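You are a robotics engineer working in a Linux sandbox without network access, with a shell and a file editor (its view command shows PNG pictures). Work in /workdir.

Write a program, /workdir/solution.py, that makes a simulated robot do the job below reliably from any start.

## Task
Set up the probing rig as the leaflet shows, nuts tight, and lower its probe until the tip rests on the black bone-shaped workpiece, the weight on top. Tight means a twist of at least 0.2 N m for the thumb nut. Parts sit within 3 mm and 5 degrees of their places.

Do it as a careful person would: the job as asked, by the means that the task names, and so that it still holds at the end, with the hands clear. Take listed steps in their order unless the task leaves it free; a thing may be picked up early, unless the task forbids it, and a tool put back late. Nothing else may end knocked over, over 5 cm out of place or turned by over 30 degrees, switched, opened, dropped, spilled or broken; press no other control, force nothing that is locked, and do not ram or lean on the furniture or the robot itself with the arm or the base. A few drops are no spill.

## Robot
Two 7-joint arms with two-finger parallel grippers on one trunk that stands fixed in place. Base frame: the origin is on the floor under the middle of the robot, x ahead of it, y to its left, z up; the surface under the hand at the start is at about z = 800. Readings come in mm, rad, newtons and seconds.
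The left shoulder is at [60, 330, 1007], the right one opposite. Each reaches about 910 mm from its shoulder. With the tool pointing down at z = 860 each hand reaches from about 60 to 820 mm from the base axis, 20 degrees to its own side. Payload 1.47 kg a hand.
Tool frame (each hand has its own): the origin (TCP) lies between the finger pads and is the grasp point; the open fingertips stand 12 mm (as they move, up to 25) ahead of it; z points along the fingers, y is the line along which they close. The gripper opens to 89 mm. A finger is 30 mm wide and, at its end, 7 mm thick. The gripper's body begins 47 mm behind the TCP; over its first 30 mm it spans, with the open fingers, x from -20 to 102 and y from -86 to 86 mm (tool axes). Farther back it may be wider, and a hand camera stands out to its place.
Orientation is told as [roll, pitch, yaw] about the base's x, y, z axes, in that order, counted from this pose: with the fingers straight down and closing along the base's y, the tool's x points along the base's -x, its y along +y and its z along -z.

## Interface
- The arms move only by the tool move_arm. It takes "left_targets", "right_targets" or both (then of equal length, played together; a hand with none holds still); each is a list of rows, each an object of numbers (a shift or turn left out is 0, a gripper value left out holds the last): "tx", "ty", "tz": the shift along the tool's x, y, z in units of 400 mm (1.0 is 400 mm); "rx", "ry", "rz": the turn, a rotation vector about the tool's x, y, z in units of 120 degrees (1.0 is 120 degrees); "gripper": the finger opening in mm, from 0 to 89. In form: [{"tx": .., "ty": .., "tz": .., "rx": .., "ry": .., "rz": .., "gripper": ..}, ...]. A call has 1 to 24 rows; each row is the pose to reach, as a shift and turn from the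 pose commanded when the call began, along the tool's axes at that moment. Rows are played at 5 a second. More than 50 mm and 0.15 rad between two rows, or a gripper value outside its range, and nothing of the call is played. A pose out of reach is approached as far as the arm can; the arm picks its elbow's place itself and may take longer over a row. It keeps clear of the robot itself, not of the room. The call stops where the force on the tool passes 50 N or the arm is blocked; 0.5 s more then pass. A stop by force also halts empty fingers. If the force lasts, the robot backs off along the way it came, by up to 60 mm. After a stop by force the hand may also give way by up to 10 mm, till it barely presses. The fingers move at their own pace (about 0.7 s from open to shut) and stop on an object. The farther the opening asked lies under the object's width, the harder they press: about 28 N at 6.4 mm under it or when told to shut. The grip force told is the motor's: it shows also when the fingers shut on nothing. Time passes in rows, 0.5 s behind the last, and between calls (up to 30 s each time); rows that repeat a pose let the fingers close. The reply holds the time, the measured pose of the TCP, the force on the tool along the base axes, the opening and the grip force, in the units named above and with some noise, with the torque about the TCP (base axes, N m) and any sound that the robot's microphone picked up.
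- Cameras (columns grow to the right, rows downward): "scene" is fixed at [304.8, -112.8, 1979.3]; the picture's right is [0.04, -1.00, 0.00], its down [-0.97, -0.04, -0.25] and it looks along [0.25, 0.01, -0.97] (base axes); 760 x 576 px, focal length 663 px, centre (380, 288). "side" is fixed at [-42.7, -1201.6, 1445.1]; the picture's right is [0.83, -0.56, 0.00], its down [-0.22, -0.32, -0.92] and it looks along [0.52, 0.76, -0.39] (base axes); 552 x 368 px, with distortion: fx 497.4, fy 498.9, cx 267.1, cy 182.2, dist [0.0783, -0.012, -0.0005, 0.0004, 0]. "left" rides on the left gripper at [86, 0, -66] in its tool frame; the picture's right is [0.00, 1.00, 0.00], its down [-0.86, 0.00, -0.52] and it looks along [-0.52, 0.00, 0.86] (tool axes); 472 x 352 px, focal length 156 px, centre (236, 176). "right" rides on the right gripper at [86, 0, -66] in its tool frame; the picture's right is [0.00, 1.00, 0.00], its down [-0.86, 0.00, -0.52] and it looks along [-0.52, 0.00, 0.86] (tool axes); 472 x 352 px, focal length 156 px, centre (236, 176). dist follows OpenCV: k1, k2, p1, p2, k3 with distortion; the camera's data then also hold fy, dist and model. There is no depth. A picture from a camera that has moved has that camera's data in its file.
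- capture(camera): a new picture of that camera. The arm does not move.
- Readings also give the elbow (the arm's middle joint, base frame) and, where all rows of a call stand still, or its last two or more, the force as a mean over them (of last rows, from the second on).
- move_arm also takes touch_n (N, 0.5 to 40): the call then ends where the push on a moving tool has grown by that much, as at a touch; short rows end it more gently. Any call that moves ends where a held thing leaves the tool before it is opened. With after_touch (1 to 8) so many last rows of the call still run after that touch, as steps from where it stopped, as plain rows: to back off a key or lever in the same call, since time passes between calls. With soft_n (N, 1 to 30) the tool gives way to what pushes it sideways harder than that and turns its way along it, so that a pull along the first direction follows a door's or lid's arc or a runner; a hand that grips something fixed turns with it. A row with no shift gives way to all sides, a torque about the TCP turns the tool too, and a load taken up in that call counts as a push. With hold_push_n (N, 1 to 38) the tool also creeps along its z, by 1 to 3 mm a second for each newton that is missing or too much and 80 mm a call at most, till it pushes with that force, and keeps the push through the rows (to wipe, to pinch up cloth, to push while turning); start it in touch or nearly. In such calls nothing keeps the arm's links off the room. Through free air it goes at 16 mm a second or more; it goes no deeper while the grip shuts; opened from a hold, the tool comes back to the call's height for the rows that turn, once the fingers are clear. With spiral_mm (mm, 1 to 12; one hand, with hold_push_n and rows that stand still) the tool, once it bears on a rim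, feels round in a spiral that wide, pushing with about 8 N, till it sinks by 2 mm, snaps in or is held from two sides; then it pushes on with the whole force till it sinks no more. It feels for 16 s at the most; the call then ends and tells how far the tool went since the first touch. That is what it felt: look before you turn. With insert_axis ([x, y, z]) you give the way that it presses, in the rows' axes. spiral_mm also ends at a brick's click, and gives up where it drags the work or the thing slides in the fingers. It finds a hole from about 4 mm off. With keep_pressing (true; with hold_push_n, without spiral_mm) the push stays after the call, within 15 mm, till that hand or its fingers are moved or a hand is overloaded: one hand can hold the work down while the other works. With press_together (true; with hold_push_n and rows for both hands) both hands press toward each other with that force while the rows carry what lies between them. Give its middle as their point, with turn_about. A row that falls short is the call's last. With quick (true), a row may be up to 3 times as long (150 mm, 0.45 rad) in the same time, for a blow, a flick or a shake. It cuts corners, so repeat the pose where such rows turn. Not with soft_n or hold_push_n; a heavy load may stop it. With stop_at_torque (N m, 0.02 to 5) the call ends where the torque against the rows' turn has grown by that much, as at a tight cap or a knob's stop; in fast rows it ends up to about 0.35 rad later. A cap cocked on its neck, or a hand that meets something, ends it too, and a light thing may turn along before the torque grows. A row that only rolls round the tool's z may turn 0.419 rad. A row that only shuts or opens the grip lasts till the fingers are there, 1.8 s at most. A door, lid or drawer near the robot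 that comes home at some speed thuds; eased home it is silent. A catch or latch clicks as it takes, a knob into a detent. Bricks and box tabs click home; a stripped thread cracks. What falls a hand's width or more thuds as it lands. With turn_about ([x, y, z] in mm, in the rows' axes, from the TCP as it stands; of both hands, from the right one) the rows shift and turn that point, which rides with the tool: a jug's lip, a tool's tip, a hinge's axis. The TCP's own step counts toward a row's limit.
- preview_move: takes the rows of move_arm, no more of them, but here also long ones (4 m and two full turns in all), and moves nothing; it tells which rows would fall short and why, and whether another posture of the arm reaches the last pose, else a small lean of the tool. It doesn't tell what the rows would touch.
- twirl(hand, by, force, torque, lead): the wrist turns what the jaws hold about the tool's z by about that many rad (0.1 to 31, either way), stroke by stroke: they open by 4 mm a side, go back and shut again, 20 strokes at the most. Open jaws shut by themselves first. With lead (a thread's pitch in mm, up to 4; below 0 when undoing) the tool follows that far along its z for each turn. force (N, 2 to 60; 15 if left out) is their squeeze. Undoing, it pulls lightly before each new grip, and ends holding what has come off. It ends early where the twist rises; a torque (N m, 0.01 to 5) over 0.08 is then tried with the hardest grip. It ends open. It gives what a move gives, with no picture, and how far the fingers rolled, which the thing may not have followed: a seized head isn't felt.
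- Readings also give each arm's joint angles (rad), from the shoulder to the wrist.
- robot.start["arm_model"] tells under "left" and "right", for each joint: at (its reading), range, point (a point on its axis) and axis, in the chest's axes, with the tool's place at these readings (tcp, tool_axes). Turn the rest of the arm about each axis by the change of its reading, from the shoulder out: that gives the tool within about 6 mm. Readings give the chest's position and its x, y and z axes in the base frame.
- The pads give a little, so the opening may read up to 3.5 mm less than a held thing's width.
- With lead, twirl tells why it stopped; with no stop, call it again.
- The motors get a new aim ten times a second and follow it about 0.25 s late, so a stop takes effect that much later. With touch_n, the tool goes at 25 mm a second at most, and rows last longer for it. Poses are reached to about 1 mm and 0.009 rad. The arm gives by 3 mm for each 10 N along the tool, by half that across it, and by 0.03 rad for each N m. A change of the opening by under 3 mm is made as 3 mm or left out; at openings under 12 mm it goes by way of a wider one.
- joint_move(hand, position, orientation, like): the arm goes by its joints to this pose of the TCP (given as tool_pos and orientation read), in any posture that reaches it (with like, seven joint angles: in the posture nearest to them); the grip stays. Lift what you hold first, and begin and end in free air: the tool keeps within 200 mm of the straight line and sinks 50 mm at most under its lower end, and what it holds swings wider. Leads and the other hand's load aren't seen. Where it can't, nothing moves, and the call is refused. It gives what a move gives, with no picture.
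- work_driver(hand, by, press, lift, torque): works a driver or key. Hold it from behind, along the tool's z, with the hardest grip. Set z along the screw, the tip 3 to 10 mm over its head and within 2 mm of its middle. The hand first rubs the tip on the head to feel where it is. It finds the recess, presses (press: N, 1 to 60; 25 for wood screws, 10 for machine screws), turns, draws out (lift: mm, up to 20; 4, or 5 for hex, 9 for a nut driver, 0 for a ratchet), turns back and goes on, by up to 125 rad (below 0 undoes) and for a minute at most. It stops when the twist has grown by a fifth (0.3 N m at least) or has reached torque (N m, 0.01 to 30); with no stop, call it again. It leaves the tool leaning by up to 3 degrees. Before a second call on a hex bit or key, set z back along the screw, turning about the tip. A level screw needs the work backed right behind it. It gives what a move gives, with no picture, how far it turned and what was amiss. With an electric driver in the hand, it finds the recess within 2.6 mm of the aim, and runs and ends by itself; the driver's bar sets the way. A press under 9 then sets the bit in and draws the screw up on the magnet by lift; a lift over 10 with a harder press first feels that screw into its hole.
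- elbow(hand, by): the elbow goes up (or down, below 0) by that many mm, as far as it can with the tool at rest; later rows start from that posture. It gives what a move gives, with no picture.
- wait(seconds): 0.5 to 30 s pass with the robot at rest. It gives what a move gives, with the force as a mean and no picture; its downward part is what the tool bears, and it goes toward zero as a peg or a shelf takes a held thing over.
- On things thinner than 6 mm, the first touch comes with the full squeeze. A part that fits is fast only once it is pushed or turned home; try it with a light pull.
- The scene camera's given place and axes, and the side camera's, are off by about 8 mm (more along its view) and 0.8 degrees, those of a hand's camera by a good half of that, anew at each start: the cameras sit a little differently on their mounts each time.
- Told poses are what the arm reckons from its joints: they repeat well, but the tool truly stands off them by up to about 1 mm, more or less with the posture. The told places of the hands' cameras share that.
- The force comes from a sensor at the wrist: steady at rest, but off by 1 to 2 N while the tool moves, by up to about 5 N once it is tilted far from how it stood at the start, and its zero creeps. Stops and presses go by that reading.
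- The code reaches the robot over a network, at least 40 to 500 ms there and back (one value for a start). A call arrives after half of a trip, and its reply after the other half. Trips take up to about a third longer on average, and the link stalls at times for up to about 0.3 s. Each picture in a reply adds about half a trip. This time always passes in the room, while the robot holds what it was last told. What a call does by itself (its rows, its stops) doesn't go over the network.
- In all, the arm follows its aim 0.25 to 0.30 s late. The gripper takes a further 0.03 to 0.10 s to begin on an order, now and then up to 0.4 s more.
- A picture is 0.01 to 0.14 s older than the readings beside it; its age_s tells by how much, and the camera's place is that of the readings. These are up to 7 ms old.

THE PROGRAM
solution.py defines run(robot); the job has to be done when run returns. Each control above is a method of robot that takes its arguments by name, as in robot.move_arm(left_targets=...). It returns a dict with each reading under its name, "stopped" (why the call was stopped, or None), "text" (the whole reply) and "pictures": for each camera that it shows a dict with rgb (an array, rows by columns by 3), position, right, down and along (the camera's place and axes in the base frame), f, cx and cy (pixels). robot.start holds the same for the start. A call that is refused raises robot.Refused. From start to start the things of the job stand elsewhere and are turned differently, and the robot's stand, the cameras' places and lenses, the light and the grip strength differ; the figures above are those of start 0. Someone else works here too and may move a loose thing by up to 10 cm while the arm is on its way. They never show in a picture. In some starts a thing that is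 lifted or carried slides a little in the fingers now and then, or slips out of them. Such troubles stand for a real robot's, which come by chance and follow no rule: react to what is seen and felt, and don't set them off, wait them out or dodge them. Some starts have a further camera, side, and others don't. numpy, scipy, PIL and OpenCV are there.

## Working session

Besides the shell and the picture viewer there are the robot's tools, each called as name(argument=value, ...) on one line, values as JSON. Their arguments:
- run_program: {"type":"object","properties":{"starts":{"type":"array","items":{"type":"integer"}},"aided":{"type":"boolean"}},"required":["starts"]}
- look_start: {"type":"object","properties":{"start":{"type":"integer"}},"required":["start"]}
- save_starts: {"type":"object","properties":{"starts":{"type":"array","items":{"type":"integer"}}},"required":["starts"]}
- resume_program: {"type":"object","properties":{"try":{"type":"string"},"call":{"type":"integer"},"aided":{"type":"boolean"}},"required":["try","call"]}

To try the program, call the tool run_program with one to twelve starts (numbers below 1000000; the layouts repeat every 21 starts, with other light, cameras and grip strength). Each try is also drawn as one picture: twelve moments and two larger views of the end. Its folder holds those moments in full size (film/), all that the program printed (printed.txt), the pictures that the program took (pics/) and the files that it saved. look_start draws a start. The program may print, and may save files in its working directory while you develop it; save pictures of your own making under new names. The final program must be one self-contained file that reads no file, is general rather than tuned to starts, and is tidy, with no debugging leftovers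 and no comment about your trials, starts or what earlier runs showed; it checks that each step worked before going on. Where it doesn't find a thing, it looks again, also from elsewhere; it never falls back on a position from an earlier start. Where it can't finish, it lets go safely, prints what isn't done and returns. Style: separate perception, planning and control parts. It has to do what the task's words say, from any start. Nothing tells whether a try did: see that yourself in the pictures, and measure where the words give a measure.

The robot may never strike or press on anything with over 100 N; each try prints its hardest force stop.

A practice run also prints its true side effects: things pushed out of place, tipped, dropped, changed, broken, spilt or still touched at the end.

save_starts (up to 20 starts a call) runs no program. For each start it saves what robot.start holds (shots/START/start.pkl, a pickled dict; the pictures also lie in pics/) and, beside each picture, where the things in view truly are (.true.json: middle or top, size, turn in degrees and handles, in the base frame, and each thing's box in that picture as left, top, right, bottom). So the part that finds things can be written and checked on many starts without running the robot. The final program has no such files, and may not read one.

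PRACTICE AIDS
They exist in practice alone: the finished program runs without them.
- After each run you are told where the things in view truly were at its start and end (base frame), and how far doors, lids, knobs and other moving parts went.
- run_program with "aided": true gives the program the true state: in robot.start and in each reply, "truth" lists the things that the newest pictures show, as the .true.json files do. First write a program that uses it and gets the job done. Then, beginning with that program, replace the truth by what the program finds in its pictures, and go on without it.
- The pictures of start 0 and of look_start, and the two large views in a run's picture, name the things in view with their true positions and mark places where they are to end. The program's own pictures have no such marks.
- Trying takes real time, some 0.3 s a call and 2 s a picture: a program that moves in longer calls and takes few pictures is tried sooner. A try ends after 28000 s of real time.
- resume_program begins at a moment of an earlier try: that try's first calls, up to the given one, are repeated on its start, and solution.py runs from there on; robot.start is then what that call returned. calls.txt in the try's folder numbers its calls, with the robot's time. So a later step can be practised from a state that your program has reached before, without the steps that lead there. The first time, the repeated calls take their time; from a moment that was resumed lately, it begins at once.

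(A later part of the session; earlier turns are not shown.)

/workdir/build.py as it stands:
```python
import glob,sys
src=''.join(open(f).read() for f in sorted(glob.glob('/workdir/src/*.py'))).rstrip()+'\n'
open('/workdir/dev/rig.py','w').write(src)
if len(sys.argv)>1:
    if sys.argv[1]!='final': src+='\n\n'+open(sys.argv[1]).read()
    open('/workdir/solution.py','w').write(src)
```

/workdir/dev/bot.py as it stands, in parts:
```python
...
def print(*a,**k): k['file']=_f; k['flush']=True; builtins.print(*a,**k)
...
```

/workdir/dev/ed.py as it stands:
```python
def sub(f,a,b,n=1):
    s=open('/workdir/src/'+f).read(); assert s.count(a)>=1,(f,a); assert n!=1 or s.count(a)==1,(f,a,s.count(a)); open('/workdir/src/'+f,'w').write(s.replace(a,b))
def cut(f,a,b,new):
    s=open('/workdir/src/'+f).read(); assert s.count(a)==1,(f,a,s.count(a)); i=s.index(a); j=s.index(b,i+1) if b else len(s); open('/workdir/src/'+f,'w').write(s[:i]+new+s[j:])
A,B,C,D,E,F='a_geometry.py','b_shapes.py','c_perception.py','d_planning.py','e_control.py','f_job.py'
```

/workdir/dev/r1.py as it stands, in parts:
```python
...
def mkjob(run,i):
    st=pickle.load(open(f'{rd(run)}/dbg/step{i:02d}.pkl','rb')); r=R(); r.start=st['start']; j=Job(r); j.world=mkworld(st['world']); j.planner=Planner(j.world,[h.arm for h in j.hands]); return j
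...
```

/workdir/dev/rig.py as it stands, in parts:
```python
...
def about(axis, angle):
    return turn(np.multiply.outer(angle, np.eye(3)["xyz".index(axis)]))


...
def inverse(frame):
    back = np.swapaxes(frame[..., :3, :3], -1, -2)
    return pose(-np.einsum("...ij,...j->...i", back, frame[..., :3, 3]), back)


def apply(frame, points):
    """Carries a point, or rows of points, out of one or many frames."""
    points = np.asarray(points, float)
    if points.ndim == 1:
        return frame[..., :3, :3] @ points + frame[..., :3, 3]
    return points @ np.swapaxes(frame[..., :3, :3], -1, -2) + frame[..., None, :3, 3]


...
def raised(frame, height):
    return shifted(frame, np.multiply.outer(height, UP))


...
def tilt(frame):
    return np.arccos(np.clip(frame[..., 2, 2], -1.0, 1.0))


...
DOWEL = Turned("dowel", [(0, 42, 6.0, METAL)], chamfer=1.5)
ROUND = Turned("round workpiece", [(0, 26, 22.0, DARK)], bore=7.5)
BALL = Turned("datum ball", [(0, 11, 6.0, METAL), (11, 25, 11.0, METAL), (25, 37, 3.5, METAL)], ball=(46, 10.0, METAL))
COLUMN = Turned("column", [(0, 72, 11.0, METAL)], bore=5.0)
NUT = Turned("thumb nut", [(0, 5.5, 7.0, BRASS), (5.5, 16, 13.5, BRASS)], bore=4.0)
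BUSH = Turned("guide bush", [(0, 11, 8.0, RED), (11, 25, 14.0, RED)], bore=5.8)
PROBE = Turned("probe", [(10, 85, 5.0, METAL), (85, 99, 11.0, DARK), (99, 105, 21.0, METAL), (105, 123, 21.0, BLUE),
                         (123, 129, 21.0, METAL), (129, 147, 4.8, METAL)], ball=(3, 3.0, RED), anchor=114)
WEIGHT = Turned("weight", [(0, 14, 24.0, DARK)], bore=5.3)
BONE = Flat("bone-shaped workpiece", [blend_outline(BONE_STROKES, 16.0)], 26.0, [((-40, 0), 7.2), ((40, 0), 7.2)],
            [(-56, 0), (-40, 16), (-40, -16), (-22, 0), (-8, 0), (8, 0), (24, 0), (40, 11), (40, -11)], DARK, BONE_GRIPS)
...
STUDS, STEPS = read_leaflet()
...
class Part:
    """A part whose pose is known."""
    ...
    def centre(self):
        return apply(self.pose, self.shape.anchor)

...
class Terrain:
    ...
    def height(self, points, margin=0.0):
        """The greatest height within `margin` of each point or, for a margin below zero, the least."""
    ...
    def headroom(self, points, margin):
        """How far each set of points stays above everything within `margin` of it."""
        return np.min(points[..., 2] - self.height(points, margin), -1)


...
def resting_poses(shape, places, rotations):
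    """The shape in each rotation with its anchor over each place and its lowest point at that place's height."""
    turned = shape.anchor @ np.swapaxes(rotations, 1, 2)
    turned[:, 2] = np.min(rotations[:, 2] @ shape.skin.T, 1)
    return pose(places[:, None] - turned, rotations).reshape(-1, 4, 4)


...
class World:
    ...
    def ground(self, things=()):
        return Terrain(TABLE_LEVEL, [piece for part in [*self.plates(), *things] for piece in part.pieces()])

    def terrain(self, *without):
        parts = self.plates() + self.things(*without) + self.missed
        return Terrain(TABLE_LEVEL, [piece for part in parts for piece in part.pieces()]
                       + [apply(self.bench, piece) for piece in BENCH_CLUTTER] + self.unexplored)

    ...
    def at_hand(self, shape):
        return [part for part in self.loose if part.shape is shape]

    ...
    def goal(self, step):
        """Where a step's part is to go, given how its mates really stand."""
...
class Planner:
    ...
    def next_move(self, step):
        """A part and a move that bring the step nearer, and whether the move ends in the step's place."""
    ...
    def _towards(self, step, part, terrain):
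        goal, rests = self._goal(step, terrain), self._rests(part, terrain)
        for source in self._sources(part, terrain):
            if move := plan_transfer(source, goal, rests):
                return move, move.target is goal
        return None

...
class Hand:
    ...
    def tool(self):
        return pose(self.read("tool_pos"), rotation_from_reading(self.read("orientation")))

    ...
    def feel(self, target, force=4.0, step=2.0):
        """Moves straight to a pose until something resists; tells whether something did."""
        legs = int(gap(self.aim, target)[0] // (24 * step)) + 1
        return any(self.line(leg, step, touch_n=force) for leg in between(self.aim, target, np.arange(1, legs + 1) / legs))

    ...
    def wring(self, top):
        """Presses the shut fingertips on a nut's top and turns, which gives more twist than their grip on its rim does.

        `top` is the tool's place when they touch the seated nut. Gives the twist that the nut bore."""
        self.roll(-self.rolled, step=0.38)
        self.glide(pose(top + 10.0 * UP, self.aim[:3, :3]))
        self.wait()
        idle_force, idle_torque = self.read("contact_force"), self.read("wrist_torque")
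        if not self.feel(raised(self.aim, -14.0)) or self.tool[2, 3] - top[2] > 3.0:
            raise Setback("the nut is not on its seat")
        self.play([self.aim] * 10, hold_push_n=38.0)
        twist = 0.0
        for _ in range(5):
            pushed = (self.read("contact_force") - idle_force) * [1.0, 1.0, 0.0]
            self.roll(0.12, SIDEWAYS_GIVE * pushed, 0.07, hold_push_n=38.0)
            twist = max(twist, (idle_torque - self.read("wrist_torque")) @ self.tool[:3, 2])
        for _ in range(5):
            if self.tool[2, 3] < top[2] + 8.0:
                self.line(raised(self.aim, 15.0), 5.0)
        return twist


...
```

```bash
cd /workdir; cat src/f_job.py
```

```text
# ======================================================================================================================
# The job
# ======================================================================================================================

# Vantages are (turn from straight ahead, distance, lean); sights and areas are told for the bench's left side.
BASE_VANTAGES = [(0.0, 260.0, 0.3), (-2.2, 190.0, 0.0), (-1.2, 190.0, 0.5), (0.0, 190.0, 0.0), (1.2, 190.0, 0.5),
                 (2.2, 190.0, 0.0)]
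WIDE_VANTAGES = [(-2.0, 190.0, 0.1), (-0.8, 190.0, 0.4), (0.0, 220.0, 0.0), (0.8, 190.0, 0.4), (2.0, 190.0, 0.1)]
CLOSE_VANTAGES = [(-1.3, 135.0, 0.25), (0.0, 135.0, 0.1), (1.3, 135.0, 0.25)]
SIDE_VANTAGES = [(-1.0, 160.0, 1.2), (0.0, 160.0, 1.2), (1.0, 160.0, 1.2)]
TRAY_SIGHTS = [(-110, 190), (-10, 190), (85, 190), (85, 330), (-10, 330), (-110, 330), (-110, 470), (-10, 470), (85, 470)]
OUTER_SIGHTS = [(40, 560), (-130, 580), (-270, 500), (-270, 340), (-270, 180), (-270, 30), (-130, 30), (10, 30), (140, 60)]
TRAY_AREA, WHOLE_AREA = ((-200.0, 150.0), (60.0, 600.0)), ((-370.0, 200.0), (-40.0, 660.0))
MOST_SETBACKS, MOST_ACTIONS, MOST_DRAGS = 9, 45, 3

# How far the probe may lean at first and after each time that it was set upright, and how much more under the weight.
LEAN_LIMITS, LADEN_LEAN = np.radians([2.8, 3.0, 3.3, 3.6, 4.0, 4.5]), np.radians(0.9)


class Job:
    """Carries out the leaflet's steps, one hand at a time."""

    def __init__(self, robot):
        self.robot = robot
        self.troubles = (Setback, robot.Refused)
        self.hands = [Hand(robot, "left"), Hand(robot, "right")]
        self.hand = self.hands[0]
        self.world = self.planner = self.move = self.stance = self.base_home = None
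        self.tightened, self.drags, self.truings = [], 0, 0

    def take_turn(self, hand):
        """Gets the other hand out of the way."""
        for other in self.hands:
            if other is not hand:
                other.park(self.world.terrain())
        self.hand = hand
        return hand

    # Looking

    def take_bearings(self):
        """Finds the bench, the base, the true seats of the hands' cameras, the trays and the parts."""
        for overview in self.overviews():
            try:
                self.world = World(overview)
                for side, hand in enumerate(self.hands):
                    self.survey_side(side, self.find_base(self.take_turn(hand)))
            except self.troubles as trouble:
                print(f"Looking again: {trouble}")
                continue
            self.world.unexplored = []
            self.planner, self.base_home = Planner(self.world, [hand.arm for hand in self.hands]), self.world.base[:3, 3]
            return
        raise Setback("the bench and the base were not made out")

    def overviews(self):
        """Views of the whole bench: from the scene camera, then from each hand held high."""
        unknown = Terrain(TABLE_LEVEL + 170.0, [])
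        for looker in (None, *self.hands, None):
            for hand in self.hands:
                hand.park(unknown)
            if looker:
                looker.look_from(unknown, np.array([560.0, 0.0, TABLE_LEVEL]), [(0.0, 430.0, 0.3)])
            camera = looker.name if looker else "scene"
            picture = self.robot.capture(camera=camera)["pictures"][camera]
            yield View(picture, told_camera(picture))

    def find_base(self, hand):
        """Looks at the base from all round, which also shows how the hand's camera sits."""
        world = self.world
        hand.seat = np.eye(4)
        views = hand.look_from(world.terrain(), world.base[:3, 3], BASE_VANTAGES)
        if len(views) < 3:
            raise Setback("the base is out of reach")
        first = find_print(views[0], world.base, 35.0, np.radians([-3.0, 0.0, 3.0, 177.0, 180.0, 183.0]))
        guess = pose([*first.pose[:2, 3], world.base[2, 3]], about("z", heading(first.pose)))
        fits = [first] + [find_print(view, guess, 25.0, np.zeros(1)) for view in views[1:]]
        sightings = [(view, found) for view, found in zip(views, fits) if found.support > 0.3]
        if len(sightings) < 3:
            raise Setback("the base's pattern was not made out")
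        world.base, hand.seat = calibrate(sightings, guess)
        for view in views:
            view.correct(hand.seat)
        return views

    def look_over(self, side, sights):
        hand, terrain, views = self.take_turn(self.hands[side]), self.world.terrain(), []
        for k, (x, y) in enumerate(sights):
            target = apply(self.world.bench, [x, (1 - 2 * side) * y, 10.0])
            views += hand.look_from(terrain, target, [(1.0 if k % 2 else -1.0, 180.0, 0.1)])
        return views

    def survey_side(self, side, views):
        """Finds one tray and the parts that belong on it, looking further afield for any that are not near it."""
        world = self.world
        views = views + self.look_over(side, TRAY_SIGHTS)
        world.trays[side] = find_plate(TRAY, views, world.bench @ pose([*TRAY_PLACES[side], 0.0]), 70.0, 0.15).pose
        if side == 0:
            world.bench = find_plate(BOARD, views, world.bench, 45.0, 0.05).pose
        else:
            world.missed.append(world.probe_in_tube())
        for sights, area in (([], TRAY_AREA), (OUTER_SIGHTS, WHOLE_AREA)):
            if any(world.lacking(shape) for shape in TRAY_PARTS[side]):
                views += self.look_over(side, sights)
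                for shape in TRAY_PARTS[side]:
                    world.search(shape, views, world.table_points(side, area))
        world.clear_missed(STEPS[0], views)

    def look_round(self, spot, vantages):
        """Views of a spot by the nearer hand, and by the other if those are too few."""
        views = []
        for hand in sorted(self.hands, key=lambda hand: apart(hand.arm.shoulder, spot) - 60.0 * (hand is self.hand)):
            if len(views) < 3:
                views += self.take_turn(hand).look_from(self.world.terrain(), spot, vantages)
        if not views:
            raise Setback("a place cannot be looked at")
        return views

    def examine(self, step, part):
        """Finds a doubtful part anew in close views."""
        part.examined = True
        views = self.look_round(part.centre, CLOSE_VANTAGES)
        self.world.miss(part)
        self.world.review(step, views, part.centre, 35.0)

    def sweep(self, step):
        """Searches the whole table for a step's part, at last also taking faint signs and parts that lie on others."""
        world = self.world
        with world.unsure_of(apply(world.bench, at_height(TABLE_OUTLINE, 0.0))[:, :2], step):
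            self.hand.rise(world.terrain())
            sides = [self.look_over(side, TRAY_SIGHTS + OUTER_SIGHTS) for side in range(2)]
        for (least, on_top), (side, views) in itertools.product(
                [(World.SURE, False), (World.LIKELY, False), (World.LIKELY, True), (0.26, False)], enumerate(sides)):
            if not world.at_hand(step.shape):
                world.search(step.shape, views, world.table_points(side, WHOLE_AREA), least, on_top)
        world.clear_missed(step, sides[0] + sides[1])
        if not world.at_hand(step.shape):
            raise Setback(f"the {step.shape.name} was not found", world.goal(step)[:3, 3])

    # Handling

    def draw_base_near(self, step):
        """Drags the base a little way by a stud whose nut could not be turned where it stands; tells whether it did."""
        world = self.world
        if self.drags >= MOST_DRAGS or not any(mate in STUDS for mate in step.mates):
            return False
        if (way := self.planner.drawing_near(LONGEST_DRAG - apart(world.base[:3, 3], self.base_home))) is None:
            return False
        self.drags += 1
        number, stance, pull = way
        hand = self.take_turn(self.hands[number])
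        hand.grip(WIDE_OPEN)
        over = hand.lift_to_clear(stance.tool, world.base[2, 3] + STUD_HEIGHT)
        hand.hover(world.terrain(), stance, over)
        hand.glide(raised(stance.tool, over))
        hand.glide(stance.tool)
        hand.drag(pull)
        world.base = shifted(world.base, (hand.tool[:3, 3] - stance.tool[:3, 3]) * [1.0, 1.0, 0.0])
        hand.glide(raised(hand.aim, over))
        self.recover(step, world.base[:3, 3])
        return True

    def pick(self, hand, part, move):
        """Takes a part if two looks on the way down show that it is where it was; tells whether it did."""
        world, self.move, self.stance, planned = self.world, move, move.pick, part.centre
        relative = inverse(part.pose) @ move.pick.tool
        hand.grip(move.width + PICK_GAP)
        over = hand.lift_to_clear(move.pick.tool, part.skin[:, 2].max())
        hand.hover(world.terrain(), move.pick, over + 35.0)
        views = []
        for _ in range(2):
            views.append(hand.look())
            neighbours = [other for other in world.loose if not other.examined and other is not part]
            for missing in world.gone(neighbours, views) if world.follow_part(part, views) else [part]:
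                world.miss(missing)
                raise Setback(f"the {missing.shape.name} is not where it was", missing.centre)
            if apart(part.centre, planned) > 6.0:
                hand.rise(world.terrain())
                return False
            hand.glide(raised(part.pose @ relative, over))
        tool = part.pose @ relative
        if hand.feel(tool):
            hand.line(raised(hand.aim, 0.7))
        short = inverse(hand.tool) @ tool
        if short[2, 3] > 5.0 or not hand.take(Part(part.shape, shifted(move.hold, short[:3, 3] * [1.0, 0.0, 1.0])), move.width):
            world.miss(part)
            if hand.opening < 3.0:
                world.decoys.append(part)
            raise Setback(f"the fingers did not get hold of the {part.shape.name}", part.centre)
        world.loose.remove(part)
        hand.rise(world.terrain(), max(20.0, move.source.depth + 8.0))
        return True

    def carry(self, hand, move):
        """Brings the load over its target and checks how it sits in the fingers; gives the views taken on the way down."""
        self.stance = move.place
        hand.hover(self.world.terrain(), move.place, move.target.depth + 45.0)
        views = [hand.look()]
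        hand.glide(raised(move.place.tool, move.target.depth + 20.0))
        views.append(hand.look())
        hand.load.pose = self.world.follow_load(hand.load, views, move.pick.tool[2, :3])
        return views

    def put_down(self, hand, move):
        world, shape = self.world, hand.load.shape
        self.carry(hand, move)
        tool = move.placing(move.target.frame, hand.load.pose)
        hand.glide(raised(tool, move.target.depth + 12.0))
        hand.feel(raised(tool, -4.0), 2.5, 1.5)
        world.loose.append(Part(shape, settled(shape, hand.tool @ hand.load.pose, world.ground()), examined=True))
        hand.let_go()
        hand.rise(world.terrain(), 20.0)

    def mount(self, hand, move, step):
        """Sets the load in its place, and looks whether it stays there."""
        world = self.world
        views = self.carry(hand, move)
        if not world.follow_base(views, hand.load):
            raise Setback("the base is not where it was", world.base[:3, 3])
        world.follow_mates(step, views, hand.load)
        tool = move.placing(world.goal(step), hand.load.pose)
        hand.glide(raised(tool, step.stroke + 12.0))
        if step.sways:
            hand.dab_home(dab_targets(tool, hand.load), step.stroke)
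        else:
            hand.slide_home(raised(tool, step.thread), step.stroke - step.thread)
        if step.thread and move.source.grasps.axial[move.grasp]:
            hand.screw(max(0.0, ROLL_RANGE - hand.rolled))
        placed = Part(step.shape, raised(world.goal(step), step.thread))
        world.missed.append(placed)
        hand.let_go()
        views = [hand.look()]
        hand.rise(world.terrain(), 35.0)
        views.append(hand.look())
        if step.sways:
            views += self.look_round(apply(world.base, GUIDE_CENTRE), SIDE_VANTAGES)
        world.follow_base(views)
        found = world.find_on_place(step, views)
        if found.support < World.PRESENT or not world.in_place(step, found.pose):
            raise Setback(f"the {step.shape.name} is not seen in its place", world.goal(step)[:3, 3])
        world.missed.remove(placed)
        world.mounted[step] = inverse(world.base) @ found.pose
        world.follow_swaying(views)

    def true_up(self, step):
        """Sets a part that leans in its guide upright, after taking off what lies on it."""
        world = self.world
        for later in [other for other in world.mounted if step in other.mates]:
            world.loose.append(Part(later.shape, world.base @ world.mounted.pop(later), examined=True))
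        if in_the_way := world.in_the_way(step):
            self.shift(in_the_way[0], self.planner.clearing(in_the_way[0]))
            return
        self.truings += 1
        move = self.planner.on_the_spot(step)
        hand, self.stance = self.take_turn(self.hands[move.arm]), move.place
        hand.grip(WIDE_OPEN)
        over = hand.lift_to_clear(move.place.tool, world.goal(step)[2, 3] + step.shape.height)
        hand.hover(world.terrain(), move.place, over)
        world.follow_base([hand.look()])
        upright, leaning = world.upright(step), world.base @ world.mounted[step]
        tool = move.placing(upright, move.hold)
        hand.glide(raised(tool, over))
        hand.glide(tool)
        hand.true_up(6.0 + 12.0 * (tilt(leaning) > 0.12), righting(step.shape, leaning, upright, tool[:3, 1]))
        hand.glide(raised(hand.aim, over))
        hand.rise(world.terrain())
        views = self.look_round(apply(world.base, GUIDE_CENTRE), SIDE_VANTAGES)
        world.follow_base(views)
        world.follow_swaying(views)

    def tighten(self, step):
        """Screws a nut down to its seat and makes it tight."""
        world = self.world
        move = self.planner.on_the_spot(step)
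        hand, self.stance = self.take_turn(self.hands[move.arm]), move.place
        hand.grip(NUT_OPENING)
        hand.hover(world.terrain(), move.place, 45.0)
        if not world.follow_base([hand.look()]):
            raise Setback("the base is not where it was", world.base[:3, 3])
        tool = move.placing(world.goal(step), move.hold)
        hand.glide(raised(tool, 25.0))
        hand.glide(tool)
        hand.run_down(tool[:3, 3], step.thread)
        hand.glide(raised(hand.aim, 30.0))
        hand.grip(0.0)
        top = apply(world.goal(step), NUT.height * UP) - finger_reach(0.0) * tool[:3, 2]
        twist = 0.0
        for _ in range(3):
            if twist < 1.3 * TIGHT:
                twist = max(twist, hand.wring(top))
        if twist < 1.1 * TIGHT:
            raise Setback(f"the nut bore only {twist:.2f} N m")
        world.mounted[step] = pose(step.place)
        self.tightened.append(step)
        hand.rise(world.terrain(), 20.0)

    # Getting on

    def finished(self, step):
        if not self.world or step not in self.world.mounted:
            return False
        if step.shape is PROBE:
            laden = any(step in other.mates for other in self.world.mounted)
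            return tilt(self.world.mounted[step]) < LEAN_LIMITS[min(self.truings, len(LEAN_LIMITS) - 1)] + laden * LADEN_LEAN
        return not step.thread or step in self.tightened

    def lack(self, step):
        """What an unfinished step still needs, in words."""
        if not self.world or step not in self.world.mounted:
            return f"placing a {step.shape.name}"
        return f"tightening a {step.shape.name}" if step.thread else f"setting the {step.shape.name} upright"

    def due(self):
        return next((step for step in STEPS if not self.finished(step)), None)

    def shift(self, part, move, step=None):
        """Takes a part to a rest or, if a step is given, to that step's place."""
        hand = self.take_turn(self.hands[move.arm])
        if self.pick(hand, part, move):
            self.mount(hand, move, step) if step else self.put_down(hand, move)

    def advance(self, step):
        """Does the next thing that the step needs."""
        world, self.stance = self.world, None
        if step in world.mounted:
            self.tighten(step) if step.thread else self.true_up(step)
        elif world.doubtful():
            self.examine(step, min(world.doubtful(), key=lambda part: apart(part.centre, self.hand.tool[:3, 3])))
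        elif not world.at_hand(step.shape):
            self.sweep(step)
        elif not self.draw_base_near(step):
            part, move, direct = self.planner.next_move(step)
            self.shift(part, move, step if direct else None)

    def unload(self):
        """Sets aside what the hand holds or, if that fails, sets it down where it is."""
        hand = self.hand
        try:
            hand.loosen()
            if hand.load:
                depth = -self.world.terrain().headroom(apply(hand.tool, hand.load.skin), 9.0)
                hand.rise(self.world.terrain(), depth + 10.0)
                self.put_down(hand, self.planner.cut_short(self.move))
        except self.troubles:
            if hand.load:
                hand.set_down()

    def recover(self, step, spot):
        """Frees the hand, and finds anew what lies round the spot where something went wrong."""
        world = self.world
        spot = np.r_[spot[:2], world.ground().height(spot) + 15.0]
        self.unload()
        with world.unsure_of(circle(140.0, spot[:2]), step):
            self.hand.rise(world.terrain())
            views = self.look_round(spot, WIDE_VANTAGES)
        world.review(step, views, spot, 150.0)

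    def do(self, step):
        """Works at a step for as long as it is due, starting afresh after each setback."""
        setbacks, spot = 0, None
        for _ in range(MOST_ACTIONS):
            try:
                if spot is not None:
                    self.recover(step, spot)
                    spot = None
                if step is not self.due():
                    return
                self.advance(step)
            except self.troubles as trouble:
                setbacks += 1
                if setbacks > MOST_SETBACKS:
                    raise
                print(f"Trying again: {trouble}")
                if self.stance:
                    self.planner.shunned.append(self.stance.tool)
                if spot is None:
                    spot = getattr(trouble, "spot", None)
                    spot = self.hand.tool[:3, 3] if spot is None else spot
        raise Setback(f"the {step.shape.name} did not get to its place")

    def retire(self):
        """Lets go of anything that is still held, and takes the hands clear."""
        try:
            self.unload()
            self.hand.rise(self.world.terrain())
            for hand in sorted(self.hands, key=lambda hand: hand is not self.hand):
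                hand.park(self.world.terrain())
        except self.troubles as trouble:
            print(f"The hands may not be clear: {trouble}")


def run(robot):
    job = Job(robot)
    try:
        job.take_bearings()
        for _ in range(len(STEPS) + 8):
            if step := job.due():
                job.do(step)
    except job.troubles as trouble:
        print(f"Giving up: {trouble}")
    if job.world:
        job.retire()
    left = [job.lack(step) for step in STEPS if not job.finished(step)]
    print("Not done: " + ", ".join(left) if left else "The rig is set up.")
```

```bash
cd /workdir; grep -l "slip at" runs/*/log.txt | head -30; for f in $(grep -l "slip at" runs/*/log.txt); do echo "== $f"; grep -B3 -A1 "slip at" $f | cut -c1-170; grep -A60 "slip at" $f | grep -m1 REVIEW | cut -c1-220; done; cat lg.py
```

```text
runs/019_start0/log.txt
runs/019_start3/log.txt
runs/019_start4/log.txt
runs/020_start0/log.txt
runs/020_start2/log.txt
runs/020_start3/log.txt
runs/020_start4/log.txt
runs/021_start9/log.txt
runs/026_start12/log.txt
runs/026_start16/log.txt
== runs/019_start0/log.txt
[210 390s c54] l wait  at [513.6 -96.9 910.7] err [1.4 1.  0.1] [-2. -4.  3.] F [-0.3 -0.1 -0.4] w12.0   
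[213 395s c54] l wait  at [513.4 -96.9 885.7] err [0. 0. 0.] [0. 0. 0.] F [-0.4  0.  -0.2] w0.0   
[213 395s c54] SETBACK the dowel slipped
[213 395s c54] l move_ slip at [513.4 -96.9 885.7] w0.0
[214 396s c54] l move_ 8 touch_n=12.0 at [514.  -97.  889.7] err [  0.6  -0.1 -32. ] [-1. -2. -0.] F [-0.6  0.1 -0.1] w0.0  STOP  the held thing left the tool 
[233 426s c57] REVIEW [513. -97. 833.] 150.0 5 views; new: lacking []
== runs/019_start3/log.txt
[340 603s c41] l joint  at [627.2 217.5 909.8] err [-0.1 -0.  -0.2] [ 0. -0. -2.] F [-0.1 -0.4  0.1] w36.3   
[342 606s c41] l wait  at [627.8 217.9 910.7] err [ 0.  -0.1  0.1] [0. 0. 0.] F [-0.1 -0.3 -0.4] w0.0   
[342 606s c41] SETBACK the bowed workpiece slipped
[342 606s c41] l joint slip at [627.8 217.9 910.7] w0.0
[343 607s c41] l move_ 3 touch_n=12.0 at [627.6 217.7 922.9] err [-0.2 -0.3  0.3] [-0. -1.  0.] F [-0.3 -0.5  0.2] w0.0   
[359 631s c43] REVIEW [631. 216. 821.] 150.0 5 views; new: bowe [629. 218. 819.] t0 0.78 TRUTH [0.2 0.7 0. ] tilt 0.0/0; lacking ['prob']
== runs/019_start4/log.txt
[271 474s c68] l move_ 2 at [452.7 275.3 830.6] err [-0.   0.1  0.8] [ 2. -3. -0.] F [-0.7 -0.2  0. ] w11.5   
[273 478s c68] l wait  at [452.7 275.3 849.8] err [0.1 0.1 0. ] [ 0. -0.  1.] F [-0.4 -0.3 -0.2] w0.0   
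[273 478s c68] SETBACK the dowel slipped
[273 478s c68] l move_ slip at [452.7 275.3 849.8] w0.0
[274 482s c68] l move_ 15 touch_n=12.0 at [452.5 275.7 922. ] err [-0.1  0.5  0.2] [-1. -0.  1.] F [-0.6 -0.2 -0.1] w0.0   
[290 502s c75] REVIEW [433. 268. 815.] 150.0 5 views; new: dowe [430. 278. 806.] t90 0.62 TRUTH [-0.1  0.4 -0. ] tilt 90.0/90; lacking ['prob', 'colu']
== runs/020_start0/log.txt
[396 679s c54] l wait  at [457.4 -10.4 902.6] err [ 0.3  0.5 -0.1] [0. 3. 0.] F [-0.3  0.1 -0.7] w22.0   
[399 683s c54] l wait  at [457.4 -11.3 880. ] err [-0.1  0.1  0.1] [0. 0. 0.] F [ 0.  -0.1 -0.1] w0.0   
[399 683s c54] SETBACK the datum ball slipped
[399 683s c54] l move_ slip at [457.4 -11.3 880. ] w0.0
[400 685s c54] l move_ 2 at [457.4 -11.3 880. ] err [-0.1  0.1  0.1] [0. 0. 0.] F [-0.1 -0.2 -0.1] w10.8   
--
[1024 1824s c168] r joint  at [ 512.2 -338.9  915.8] err [ 0.6 -0.1  0.3] [ 2. -3. -5.] F [ 0.2  0.9 -2. ] w41.2   
[1026 1828s c168] r wait  at [ 560.  -179.8 1012.8] err [-1.7  1.7  0.5] [-4.  4.  3.] F [ 0.5  1.4 -0.9] w0.0   
[1026 1828s c168] SETBACK the probe slipped
[1026 1828s c168] r joint slip at [ 560.  -179.8 1012.8] w0.0
[1027 1829s c168] r move_ 2 at [ 560.  -179.8 1012.8] err [-1.7  1.7  0.5] [-4.  4.  3.] F [ 0.5  1.2 -0.7] w10.8   
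[417 709s c59] REVIEW [458. -12. 833.] 150.0 5 views; new: datu [453. -40. 829.] t92 0.55 TRUTH [-0.1  1.  -0.2] tilt 92.4/93; lacking []
== runs/020_start2/log.txt
[351 588s c44] l move_ 2 at [720.8 117.1 834.6] err [-0.  -0.1  0.2] [ 1.  0. -1.] F [ 0.  -0.2 -0.4] w36.1   
[353 592s c44] l wait  at [721.  116.7 856.1] err [0.  0.1 0.1] [2. 3. 1.] F [0.1 0.  0.2] w0.0   
[353 592s c44] SETBACK the bowed workpiece slipped
[353 592s c44] l move_ slip at [721.  116.7 856.1] w0.0
[354 594s c44] l move_ 2 at [721.1 116.6 856.4] err [0.1 0.  0.4] [2. 3. 1.] F [ 0.4 -0.2  0.9] w10.8   
--
[654 1130s c62] r move_ 2 at [ 577.3 -205.1  842.2] err [-0.1  0.1  0.3] [-2. -0.  2.] F [-0.2 -0.1  1. ] w42.1   
[656 1134s c62] r wait  at [ 580.6 -203.9  872.7] err [ 3.2  1.3 10.8] [  3. -10.   2.] F [-0.5  0.1 14.9] w0.0   
[656 1134s c62] SETBACK the probe slipped
[656 1134s c62] r move_ slip at [ 580.6 -203.9  872.7] w0.0
[657 1136s c62] r move_ 2 at [ 580.8 -203.6  873.1] err [0.2 0.3 0.4] [ 2. -0.  0.] F [-0.3  0.6  3.3] w10.8   
[370 617s c46] REVIEW [724. 122. 815.] 150.0 5 views; new: bowe [735. 137. 819.] t0 0.77 TRUTH [0.9 0.7 0. ] tilt 0.0/0; lacking []
== runs/020_start3/log.txt
[170 295s c31] l move_ 2 at [576.5 316.8 854. ] err [ 0.6 -0.1  0.4] [-2. -0.  2.] F [ 0.3 -0.3  0.1] w11.9   
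[172 299s c31] l wait  at [576.1 317.  886.1] err [ 0.1 -0.1  0.4] [-0.  2. -0.] F [ 0.1  0.2 -0.1] w0.0   
[172 299s c31] SETBACK the dowel slipped
[172 299s c31] l move_ slip at [576.1 317.  886.1] w0.0
[173 301s c31] l move_ 2 at [576.1 317.1 886.1] err [0.1 0.  0.4] [-0.  2. -0.] F [ 0.2  0.1 -0.2] w10.9   
[190 328s c33] REVIEW [575. 317. 821.] 150.0 5 views; new: dowe [575. 316. 827.] t0 0.53 TRUTH [-0.3  0.7  0. ] tilt 0.0/0; lacking []
== runs/020_start4/log.txt
[383 640s c60] l move_ 7 touch_n=12.0 at [649.1 526.9 877.2] err [-0.1  0.2  0.3] [-1. -2. -1.] F [-0.3 -0.1 -0.8] w22.4   
[385 645s c60] l wait  at [552.5 231.5 929.4] err [ 2.4 -3.7  3. ] [ 0. -8.  3.] F [ 0.   0.1 -0.2] w0.0   
[385 645s c60] SETBACK the bone-shaped workpiece slipped
[385 645s c60] l joint slip at [552.5 231.5 929.4] w0.0
[386 646s c60] l move_ 2 at [552.5 231.5 929.5] err [0.  0.  0.1] [0. 0. 0.] F [-0.1 -0.1 -0.1] w10.9   
--
[569 958s c71] l move_ 4 touch_n=12.0 at [ 473.4 -126.2  853.6] err [-0.5 -0.  -0.4] [1. 1. 0.] F [-0.1  0.1 -0.7] w26.9   
[571 962s c71] l wait  at [450.4  83.7 974.5] err [-0.1 -4.1 -2.1] [ 0.  7. -8.] F [ 0.2  0.2 -0.4] w0.0   
[571 962s c71] SETBACK the thumb nut slipped
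[571 962s c71] l joint slip at [450.4  83.7 974.5] w0.0
[572 964s c71] l move_ 2 at [450.4  83.6 974.6] err [ 0.  -0.1  0.1] [0. 0. 0.] F [ 0.1  0.2 -0.3] w10.9   
[402 668s c63] REVIEW [544. 229. 815.] 150.0 5 views; new: bone [569. 239. 813.] t0 0.72 TRUTH [0.5 0.8 0. ] tilt 0.0/0; lacking []
== runs/021_start9/log.txt
[546 855s c100] r joint  at [ 681.1 -339.1  947.5] err [ 0.3  0.1 -1.1] [-0. -0.  2.] F [ 0.6  1.7 -2.4] w21.7   
[548 860s c100] r wait  at [ 691.3  145.8 1020.5] err [ 0.  -0.1  0. ] [0. 0. 0.] F [-0.5  0.7 -1. ] w0.0   
[548 860s c100] SETBACK the column slipped
[548 860s c100] r joint slip at [ 691.3  145.8 1020.5] w0.0
[549 862s c100] r move_ 2 at [ 691.4  145.8 1020.8] err [ 0.1 -0.1  0.3] [0. 0. 0.] F [-0.8  0.8 -0.8] w10.8   
--
[1200 1843s c132] r move_ 4 touch_n=12.0 at [ 559.  -443.7  848.9] err [-0.2  0.3  0.5] [-4.  1.  1.] F [-0.9 -1.5 -1.5] w48.1   
[1202 1847s c132] r wait  at [ 716.3 -228.2  955. ] err [  0.9 -14.4  -0.3] [ -9.  -3. -22.] F [-1.3 -1.1  0.3] w0.0   
[1202 1847s c132] SETBACK the weight slipped
[1202 1847s c132] r joint slip at [ 716.3 -228.2  955. ] w0.0
[1203 1848s c132] r move_ 2 at [ 716.3 -228.2  955. ] err [0. 0. 0.] [0. 0. 0.] F [-1.3 -1.   0.3] w10.8   
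[569 887s c105] REVIEW [699. 153. 833.] 150.0 5 views; new: lacking []
== runs/026_start12/log.txt
[331 636s c43] l move_ 7 touch_n=12.0 at [648.4 419.5 877.4] err [0.6 0.1 0.5] [-1.  2.  3.] F [-0.3  0.3 -0.7] w22.4   
[333 641s c43] l wait  at [573.1  50.9 996.3] err [ 5.4  9.4 -2.4] [ 9. -1. 22.] F [-0.3  0.2  0.1] w0.0   
[333 641s c43] SETBACK the bone-shaped workpiece slipped
[333 641s c43] l joint slip at [573.1  50.9 996.3] w0.0
[334 643s c43] l move_ 2 at [573.   50.9 996.3] err [-0.1  0.   0. ] [0. 0. 0.] F [-0.4  0.   0.1] w10.8   
[349 664s c53] REVIEW [580.  56. 833.] 150.0 5 views; new: bone [634.  68. 824.] t95 0.54 TRUTH [ 2.8  0.  -4.2] tilt 94.8/90; lacking []
== runs/026_start16/log.txt
[1022 1637s c95] r move_ 4 touch_n=12.0 at [ 585.3 -433.6  855.5] err [ 0.5  0.3 -0.2] [-0. -0.  1.] F [-0.8 -0.3 -2.4] w47.5   
[1024 1642s c95] r wait  at [ 697.3  -36.2 1063.5] err [ 0.4 -0.9 -0.8] [ 1.  0. -2.] F [-1.3 -0.5 -0.6] w0.0   
[1024 1642s c95] SETBACK the weight slipped
[1024 1642s c95] r joint slip at [ 697.3  -36.2 1063.5] w0.0
[1025 1643s c95] r move_ 2 at [ 697.3  -36.2 1063.5] err [ 0.4 -0.9 -0.8] [ 1.  0. -2.] F [-1.3 -0.6 -0.4] w10.8   
[1044 1667s c99] REVIEW [701. -34. 833.] 150.0 5 views; new: lacking ['weig']
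import sys,glob,re
def err(l):
    m=re.search(r'TRUTH \[([^\]]*)\]',l)
    return max(abs(float(x)) for x in m.group(1).split()) if m else 0
for d in sorted(glob.glob(f'runs/{sys.argv[1]}*')):
    print('#####',d); L=open(d+'/log.txt').read().split('\n'); mode=sys.argv[2] if len(sys.argv)>2 else 's'
    if mode in('s','S'):
        out=''
        for l in L:
            n=l[1:].split(' ')[0]
            if '=== STEP' in l: out+='\n'+l.split('STEP')[1][:9]+f'@{n}'
            elif 'PLAN' in l: out+=' '+re.sub(r'.*tilt (\d+) sup \S+ (\w) cost (\S+) grasp \S+ lean (\S+) (.{3}).*',r'[t\1 \2\3 \4 \5]',l).replace(' 0>0 dir','').replace(' dir','').replace('t0 ','')
            elif 'SETBACK' in l: out+=f' !{n} '+l.split('SETBACK')[1][:70]
            elif 'spiral' in l: out+=f' spiral@{n}'
            elif 'NOTE' in l: out+=f' {n}:'+l.split('NOTE')[1][:90]
            elif 'Error' in l: out+=' '+l[:100]
            elif ' END' in l: out+='\n'+l
            elif mode=='S' and ' fit ' in l and err(l)>2.5: out+=f" {l.split()[4][:9]}@{n}e{err(l):.0f}"
        print(out[1:])
    else:
        a,b=int(sys.argv[2]),int(sys.argv[3]); on=False
        for l in L:
            if l.startswith('['): on=a<=int(l[1:].split(' ')[0])<=b
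            if on and ' wait ' not in l and not('joint' in l and 'STOP' not in l and len(sys.argv)<5): print(re.sub(r' +',' ',re.sub(r'^\[(\d+) \S+ \S+\]',r'\1',l)).replace('[ ','[').replace(' ]',']').replace('touch_n=','t').replace('move_','m').replace('. ',' ').replace('.]',']')[:260])
```

```bash
cd /workdir; python3 lg.py 026_start16 s | tail -8 | cut -c1-600; n=$(grep -m1 "not on its seat" runs/026_start16/log.txt | cut -c2- | cut -d' ' -f1); python3 lg.py 026_start16 $((n-22)) $((n+1)); cat dev/r1.py dev/r4.py dev/top.py dev/dv.py
```

```text
 12 thumb@573 [R2.7 15>15] !646  the nut is not on its seat 693: twist 0.25 !697  the nut is not on its seat 745: twist 0.23 758: twist 0.23 771: twist 0.27
 13 thumb@772 [t52 R3.8 28>80] spiral@796 861: twist 0.25 874: twist 0.24 887: twist 0.25
 14 guide@888 [t90 R2.9 -11>80] 902: REFUSED joint_move it found no way ther 905: REFUSED joint_move it found no way ther spiral@916
 15 probe@926 [t92 R4.5 -13>80] [t91 R3.4 -13>80] 978: tilt 3.0/2 [-2.9  0.8] 1008: tilt 3.0/3 [3. 0.]
 16 weigh@1008 [R1.7 15>15] !1024  the weight slipped 1044: tilt 4.4/3 [-3.7  2.3]
 15 probe@1044 1076: tilt 1.3/1 [1.1 0.6]
 16 weigh@1076 1076: sweep !1218  there is no way to take the weight 1241: tilt 1.7/1 [1.3 1. ] !1241  there is no way to take the weight 1262: tilt 1.5/1 [1.2 0.9] !1262  there is no way to take the weight 1282: tilt 1.7/1 [1.5 0.7] !1282  there is no way to take the weight 1302: tilt 1.5/1 [1.3 0.8] !1302  there is no way to take the weight 1323: tilt 1.5/1 [1.3 0.8] !1323  there is no way to take the weight 1344: tilt 1.5/1 [1.2 0.9] !1344  there is no way to take the weight 1365: tilt 1.7/1 [1.5 0.8] !1365  there is no way to take the weight 1385: tilt 1.6/1 [1.3 1. ] !1385  there is no wa
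[1406 2181s c131] END
##### runs/026_start16
624 l m 2 at [684.9 71.2 932.8] err [0 -0.1 0.3] [2 2 -4] F [-0.5 0.9 0.8] w37.9 
625 l m 14 at [685 70.8 933.7] err [0.1 -0.5 0.2] [-3 -1 0] F [-0.7 0.7 0.8] w37.9 
626 l m 2 at [685 71.3 934.2] err [0.1 -0 0.7] [-2 1 2] F [-0.9 0.9 1] w26.9 
627 l m 18 stop_at_torque=0.12 at [685 71.4 933.3] err [0.1 0.1 0.8] [2 3 -3] F [-0.3 0.8 3.3] w26.9 Tz-0.02 j-2.6 
628 l m 2 at [684.8 71.5 932.8] err [-0.1 0.2 0.3] [2 3 -3] F [-0.6 1.1 0.8] w37.9 
629 l m 14 at [684.9 71.3 934.3] err [0 -0 0.8] [0 -0 -2] F [-0.6 0.8 1.3] w37.9 
630 l m 2 at [684.9 71.3 934.3] err [0 -0 0.8] [1 3 -2] F [0.1 0.7 1.4] w26.9 
631 l m 18 stop_at_torque=0.12 at [684.9 71.3 933.5] err [0 -0 1] [-0 2 -3] F [0.1 0.9 3.6] w26.9 Tz0.01 j-2.6 
632 l m 2 at [684.8 71.5 932.2] err [-0.1 0.2 -0.3] [-0 2 -3] F [-0.6 1.1 0.9] w37.9 
633 l m 14 at [685.2 71.2 933.3] err [0.3 -0.1 -0.2] [-2 -1 4] F [-0.7 0.9 0.5] w37.9 
634 l m 2 at [685 70.9 934.1] err [0.1 -0.4 0.6] [-2 -0 1] F [-1 0.3 0.9] w26.9 
635 l m 18 stop_at_torque=0.12 at [685.2 71.6 933.3] err [0.3 0.3 0.8] [0 -4 -1] F [0.1 0.2 3.7] w26.9 Tz0.02 j-2.6 
636 l m 2 at [684.8 71.5 932.1] err [-0.1 0.2 -0.4] [0 -4 -1] F [-0.3 1 1] w37.9 
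637 l m 14 at [685 71.5 933.3] err [0.1 0.2 -0.2] [-3 1 5] F [-0.4 0.8 1] w37.9 
638 l m 2 at [685 71.5 933] err [0.1 0.2 -0.5] [-3 1 3] F [-1.5 1 0.9] w26.9 
639 l m 18 stop_at_torque=0.12 at [685.1 71.6 932.8] err [0.2 0.3 0.3] [-2 -1 -2423] F [0 1.4 0.9] w26.9 Tz-0.07 j1.1 STOP the torque grew by the amount asked 
640 l m 2 at [685.1 71.6 932.8] err [0 0 0] [0 0 0] F [-0.4 1.1 0.8] w37.9 
641 l m 6 t8.0 at [684.8 71.4 962.4] err [-0.3 -0.2 -0.4] [0 0 0] F [-0.6 1.1 0.6] w37.9 
642 l m 2 at [684.7 71.3 962.5] err [-0.4 -0.3 -0.3] [0 0 0] F [-0.6 1.1 0.7] w0.0 
643 l m 3 at [684.2 70.3 962.9] err [-0.9 -1.3 0.1] [0 1 -6] F [-0.5 1.1 0.8] w0.0 
644 l m 3 t8.0 at [684.5 71.5 952.3] err [-0.4 0.2 0] [1 1 -1] F [-0.6 1.3 1.1] w0.0 
646 l m 7 t4.0 at [684.7 71.5 941.6] err [-0.2 0.2 3.3] [0 -1 -1] F [-0.6 1.1 4.3] w0.0 
646 SETBACK the nut is not on its seat
647 l m 2 at [684.9 71.2 942.5] err [0.2 -0.3 0.9] [-2 -3 -0] F [-0.7 1.2 5.9] w11.5 
from dv import *
class R: Refused=KeyError
def mkjob(run,i):
    st=pickle.load(open(f'{rd(run)}/dbg/step{i:02d}.pkl','rb')); r=R(); r.start=st['start']; j=Job(r); j.world=mkworld(st['world']); j.planner=Planner(j.world,[h.arm for h in j.hands]); return j
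def show(j,step):
    t=time.time(); part,m,direct=j.planner.next_move(step); L=lambda T:np.degrees(np.arccos(-T[2,2]))*np.sign(T[2,0]+1e-3)
    print(part.shape.name,part.centre.round(0),f'tilt {np.degrees(tilt(part.pose)):.0f}','LR'[m.arm],f'cost {m.cost:.1f} lean {L(m.pick.tool):.0f}>{L(m.place.tool):.0f}',direct,'depth %.0f'%m.source.depth,'%.1fs'%(time.time()-t)); return part,m,direct
if __name__=='__main__':
    j=mkjob(sys.argv[1],int(sys.argv[2])); show(j,STEPS[int(sys.argv[2])])
from r1 import *
import resource
L=lambda T:np.degrees(np.arccos(-T[2,2]))*np.sign(T[2,0]+1e-3)
def chain(j,step,part):
    w=j.world; w.loose=[p for p in w.loose if p.shape is not step.shape]+[part]; out=''; t=time.time()
    for k in range(5):
        try: p,m,direct=j.planner.next_move(step)
        except Setback as e: return out+' FAIL %.0fs'%(time.time()-t)
        out+=f" {'LR'[m.arm]}{m.cost:.1f}:{L(m.pick.tool):.0f}>{L(m.place.tool):.0f}"
        if direct: return out+' %.0fs'%(time.time()-t)
        p.pose=m.target.frame
    return out+' LOOP'
if __name__=='__main__':
  for i,shape in ((13,NUT),(14,BUSH)):
    j=mkjob('020_start0',i)
    for spot in ([270,-415,800],[450,-300,800],[480,450,800]):
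        for name,R in [('ud',about('x',np.pi))]+[(f'l{a}',about('z',np.radians(a))@about('y',np.pi/2)) for a in (0,90,160)]:
            P=resting_poses(shape,np.array([spot],float),R[None])[0]
            print(shape.name[:5],spot[:2],name,chain(j,STEPS[i],Part(shape,P,examined=True)))
  print([len(grasps_of(s).costs) for s in PART_SHAPES],resource.getrusage(0).ru_maxrss/1e3)
from r1 import *
def top(j,extra=(),name='a.png'):
    t=j.world.terrain(); m=t.maps[0.0]; im=cv2.applyColorMap(np.uint8(np.clip((m-800)**0.5*22,0,255)),cv2.COLORMAP_TURBO)
    px=lambda p:tuple(np.int32((np.asarray(p)[1::-1]-t.CORNER[::-1])/t.CELL).tolist())
    for h in j.hands:
        cv2.circle(im,px(h.arm.shoulder),int(690/t.CELL),(255,255,255),1)
    for p in extra: cv2.circle(im,px(p),3,(255,255,255),-1)
    cv2.imwrite('/workdir/pics/'+name,im[::-1,::-1][60:,60:-60])
if __name__=='__main__': top(mkjob(sys.argv[1],int(sys.argv[2])))
from rig import *
import rig,pickle,glob,sys,time,os
from data import draw,zoom,NAMES,SH
from vw import sheet
np.set_printoptions(precision=2,suppress=True,linewidth=200)
ALL=list(STUDS)+STEPS
if os.path.exists('/workdir/pics/a.png'): os.remove('/workdir/pics/a.png')
def mkworld(s):
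    w=World.__new__(World); w.base,w.bench,w.trays,w.unexplored=s['base'],s['bench'],s['trays'],s['unexplored']; w.decoys=[Part(SH[n],P) for n,P in s.get('decoys',[])]; w.missed=[Part(SH[n],P) for n,P in s.get('missed',[])]
    w.loose=[Part(SH[n],*r) for n,*r in s['loose']]; w.mounted={ALL[i]:P for i,P in s['mounted'].items()}; return w
def rd(run): return sorted(glob.glob(f'/workdir/runs/{run}*'))[0]
def lv(run,n):
    n=min(ns(run),key=lambda k:abs(k-n))
    d=pickle.load(open(f'{rd(run)}/dbg/v{n:04d}.pkl','rb')); v=View(d['picture'],d['told'],d['seat'],d['tool'],d['opening']); v.rgb=d['picture']['rgb']; v.truth=d['truth']; v.n=n
    v.load=d['load'] and Part(SH[d['load'][0]],d['load'][1]); v.world=mkworld(d['world']); return v
def ns(run): return [int(f[-8:-4]) for f in sorted(glob.glob(f'{rd(run)}/dbg/v*.pkl'))]
def items(v): return [(p.shape,p.pose) for p in v.world.things()]+([(v.load.shape,v.tool@v.load.pose,(0,0,255))] if v.load else [])
if __name__=='__main__':
    run=sys.argv[1]; mode=sys.argv[2]; ims=[]
    for n in map(int,sys.argv[3:]):
        v=lv(run,n)
        if mode[0]=='h': ims.append(zoom(v,items(v) if mode=='h' else [],apply(v.tool,[0,0,25.]),55,400))
        else: ims.append(draw(v,items(v) if mode=='f' else [],1.5))
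    sheet(ims,min(len(ims),3 if mode[0]=='h' else 2),'a.png')
```

```bash
cd /workdir; cp -r src src_old_5; PYTHONPATH=dev python3 - <<'X'
from ed import *
sub(E,'''        if not self.feel(raised(self.aim, -14.0)) or self.tool[2, 3] - top[2] > 3.0:
''','''        self.feel(raised(self.aim, -17.0))
        if not -5.0 < self.tool[2, 3] - top[2] < 3.0:
''')
X
python3 build.py dev/epi.py
cat > dev/s1.py <<'X'
# planner statistics over random drop poses
from r1 import *
L=lambda T:np.degrees(np.arccos(-T[2,2]))*np.sign(T[2,0]+1e-3)
def stable(shape,rng):
    z=about('z',rng.uniform(0,2*np.pi))
    if not shape.round: return z@about('x',rng.choice([0,0,0,np.pi/2]) if shape is BONE else 0.0)
    ly={BALL:np.pi/2+0.02,PROBE:np.pi/2+0.17,BUSH:np.pi/2,NUT:np.pi/2+0.6}.get(shape,np.pi/2)
    opts={DOWEL:[ly],COLUMN:[ly],BALL:[ly],PROBE:[-ly+0.34],ROUND:[0,0,ly],WEIGHT:[0,0,0,ly],BUSH:[np.pi,ly,0],NUT:[np.pi,0,np.pi,1.0]}[shape]
    return z@about('y',float(rng.choice(opts)))
def sample(run,i,rng):
    j=mkjob(run,i); w=j.world; step=STEPS[i]; old=w.at_hand(step.shape)[0]; w.loose.remove(old)
    g=w.ground(); full=w.terrain()
    for _ in range(300):
        t=rng.uniform(0.1,1.1); p=old.centre+(w.goal(step)[:3,3]-old.centre)*t+rng.normal(size=3)*45; p[2]=g.height(p)
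        P=resting_poses(step.shape,p[None],stable(step.shape,rng)[None])[0]; sk=apply(P,step.shape.skin)
        if full.headroom(sk,0.0)>-0.3 and np.ptp(g.height(sk))<0.5: break
    else: return None
    w.loose=[q for q in w.loose if q.shape is not step.shape or True]
    part=Part(step.shape,P,examined=True); w.loose.append(part); return j,step,part
if __name__=='__main__':
    rng=np.random.default_rng(int(sys.argv[1])); out=[]
    for k in range(int(sys.argv[2])):
        run='026_start%d'%rng.choice([7,11,14,15,17,18]); i=int(rng.choice([0,2,4,5,6,7,8,9,10,11,12,13,14,15,16]))
        seed=int(rng.integers(1e6)); s=sample(run,i,np.random.default_rng(seed))
        if s is None: continue
        j,step,part=s; w=j.world; t=time.time()
        way=j.planner._towards(step,part,w.terrain(part))
        res='ok %.1f'%way[0].cost if way else 'NO'
        if not way:
            w2=[q for q in w.loose if q.shape is not step.shape]+[part]; w.loose=w2
            try: j.planner.next_move(step); res='aside'
            except Setback: pass
        print(run,i,seed,step.shape.name[:6],apply(inverse(w.base),part.centre).round(0),part.centre.round(0),'t%.0f'%np.degrees(tilt(part.pose)),res,'%.0fs'%(time.time()-t),flush=True)
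X
cd dev; export OMP_NUM_THREADS=1 OPENBLAS_NUM_THREADS=1; (timeout 500 python3 s1.py 1 150 > /tmp/s1a.txt 2>&1 &); timeout 500 python3 s1.py 2 150 > /tmp/s1b.txt 2>&1; sleep 20; cat /tmp/s1a.txt /tmp/s1b.txt | wc -l; grep -hv " ok " /tmp/s1a.txt /tmp/s1b.txt
```

```text
224
026_start14 11 549593 bridge [ 68. 143. -12.] [780. -30. 806.] t0 NO 1s
026_start15 13 917297 thumb  [100.   8.   8.] [460. -10. 826.] t180 NO 3s
026_start11 7 839881 bone-s [-26. 353.  12.] [560. 351. 830.] t90 NO 7s
026_start7 12 744223 thumb  [-183.  268.   -4.] [ 755. -197.  814.] t180 aside 8s
Traceback (most recent call last):
  File "/workdir/dev/s1.py", line 24, in <module>
    seed=int(rng.integers(1e6)); s=sample(run,i,np.random.default_rng(seed))
                                   ~~~~~~^^^^^^^^^^^^^^^^^^^^^^^^^^^^^^^^^^^
  File "/workdir/dev/s1.py", line 11, in sample
    j=mkjob(run,i); w=j.world; step=STEPS[i]; old=w.at_hand(step.shape)[0]; w.loose.remove(old)
                                                  ~~~~~~~~~~~~~~~~~~~~~^^^
IndexError: list index out of range
026_start11 11 305703 bridge [-12. 110. -12.] [489. 120. 806.] t0 NO 1s
026_start14 7 196169 bone-s [-219.    8.   12.] [668. 284. 830.] t90 NO 10s
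026_start18 4 493665 dowel [-141.   -8.  -12.] [532. 114. 806.] t90 NO 5s
026_start18 10 226626 column [141. 163.  -7.] [ 692. -173.  811.] t90 NO 16s
026_start11 0 739263 dowel [-39. 103. -12.] [459. 122. 806.] t90 NO 4s
026_start17 9 626073 column [-143.   57.   -7.] [611. 157. 811.] t90 NO 7s
026_start11 12 909633 thumb  [-36. -12.   8.] [421.  14. 826.] t180 NO 3s
026_start17 12 64024 thumb  [99.  2.  8.] [585. -92. 826.] t180 NO 3s
026_start7 7 511816 bone-s [-20.   8.  24.] [644.  49. 842.] t90 NO 10s
026_start18 14 753022 guide  [ 99. 136.  -6.] [ 669. -130.  812.] t180 NO 3s
026_start17 11 192594 bridge [140. 151. -12.] [ 737. -116.  806.] t0 NO 1s
026_start15 0 22463 dowel [ -83. -264.   -6.] [602. 292. 812.] t90 aside 5s
026_start11 8 640781 datum  [103.  99.  -7.] [591.  68. 811.] t91 NO 6s
026_start17 11 86916 bridge [ 43. 111. -12.] [687. -24. 806.] t0 NO 1s
026_start14 12 302898 thumb  [-166.  111.  -10.] [777. 208. 808.] t180 NO 3s
026_start18 12 241250 thumb  [4. 8. 8.] [543. -30. 826.] t180 NO 5s
026_start14 9 355049 column [-39.  -8.  11.] [652. 104. 829.] t90 NO 14s
026_start18 4 233954 dowel [-370.   44.   -6.] [593. 341. 812.] t90 aside 3s
026_start14 9 181630 column [-21.   1.  11.] [661.  87. 829.] t90 NO 15s
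026_start18 14 987852 guide  [ 74. -15.  14.] [518. -99. 832.] t90 NO 5s
```

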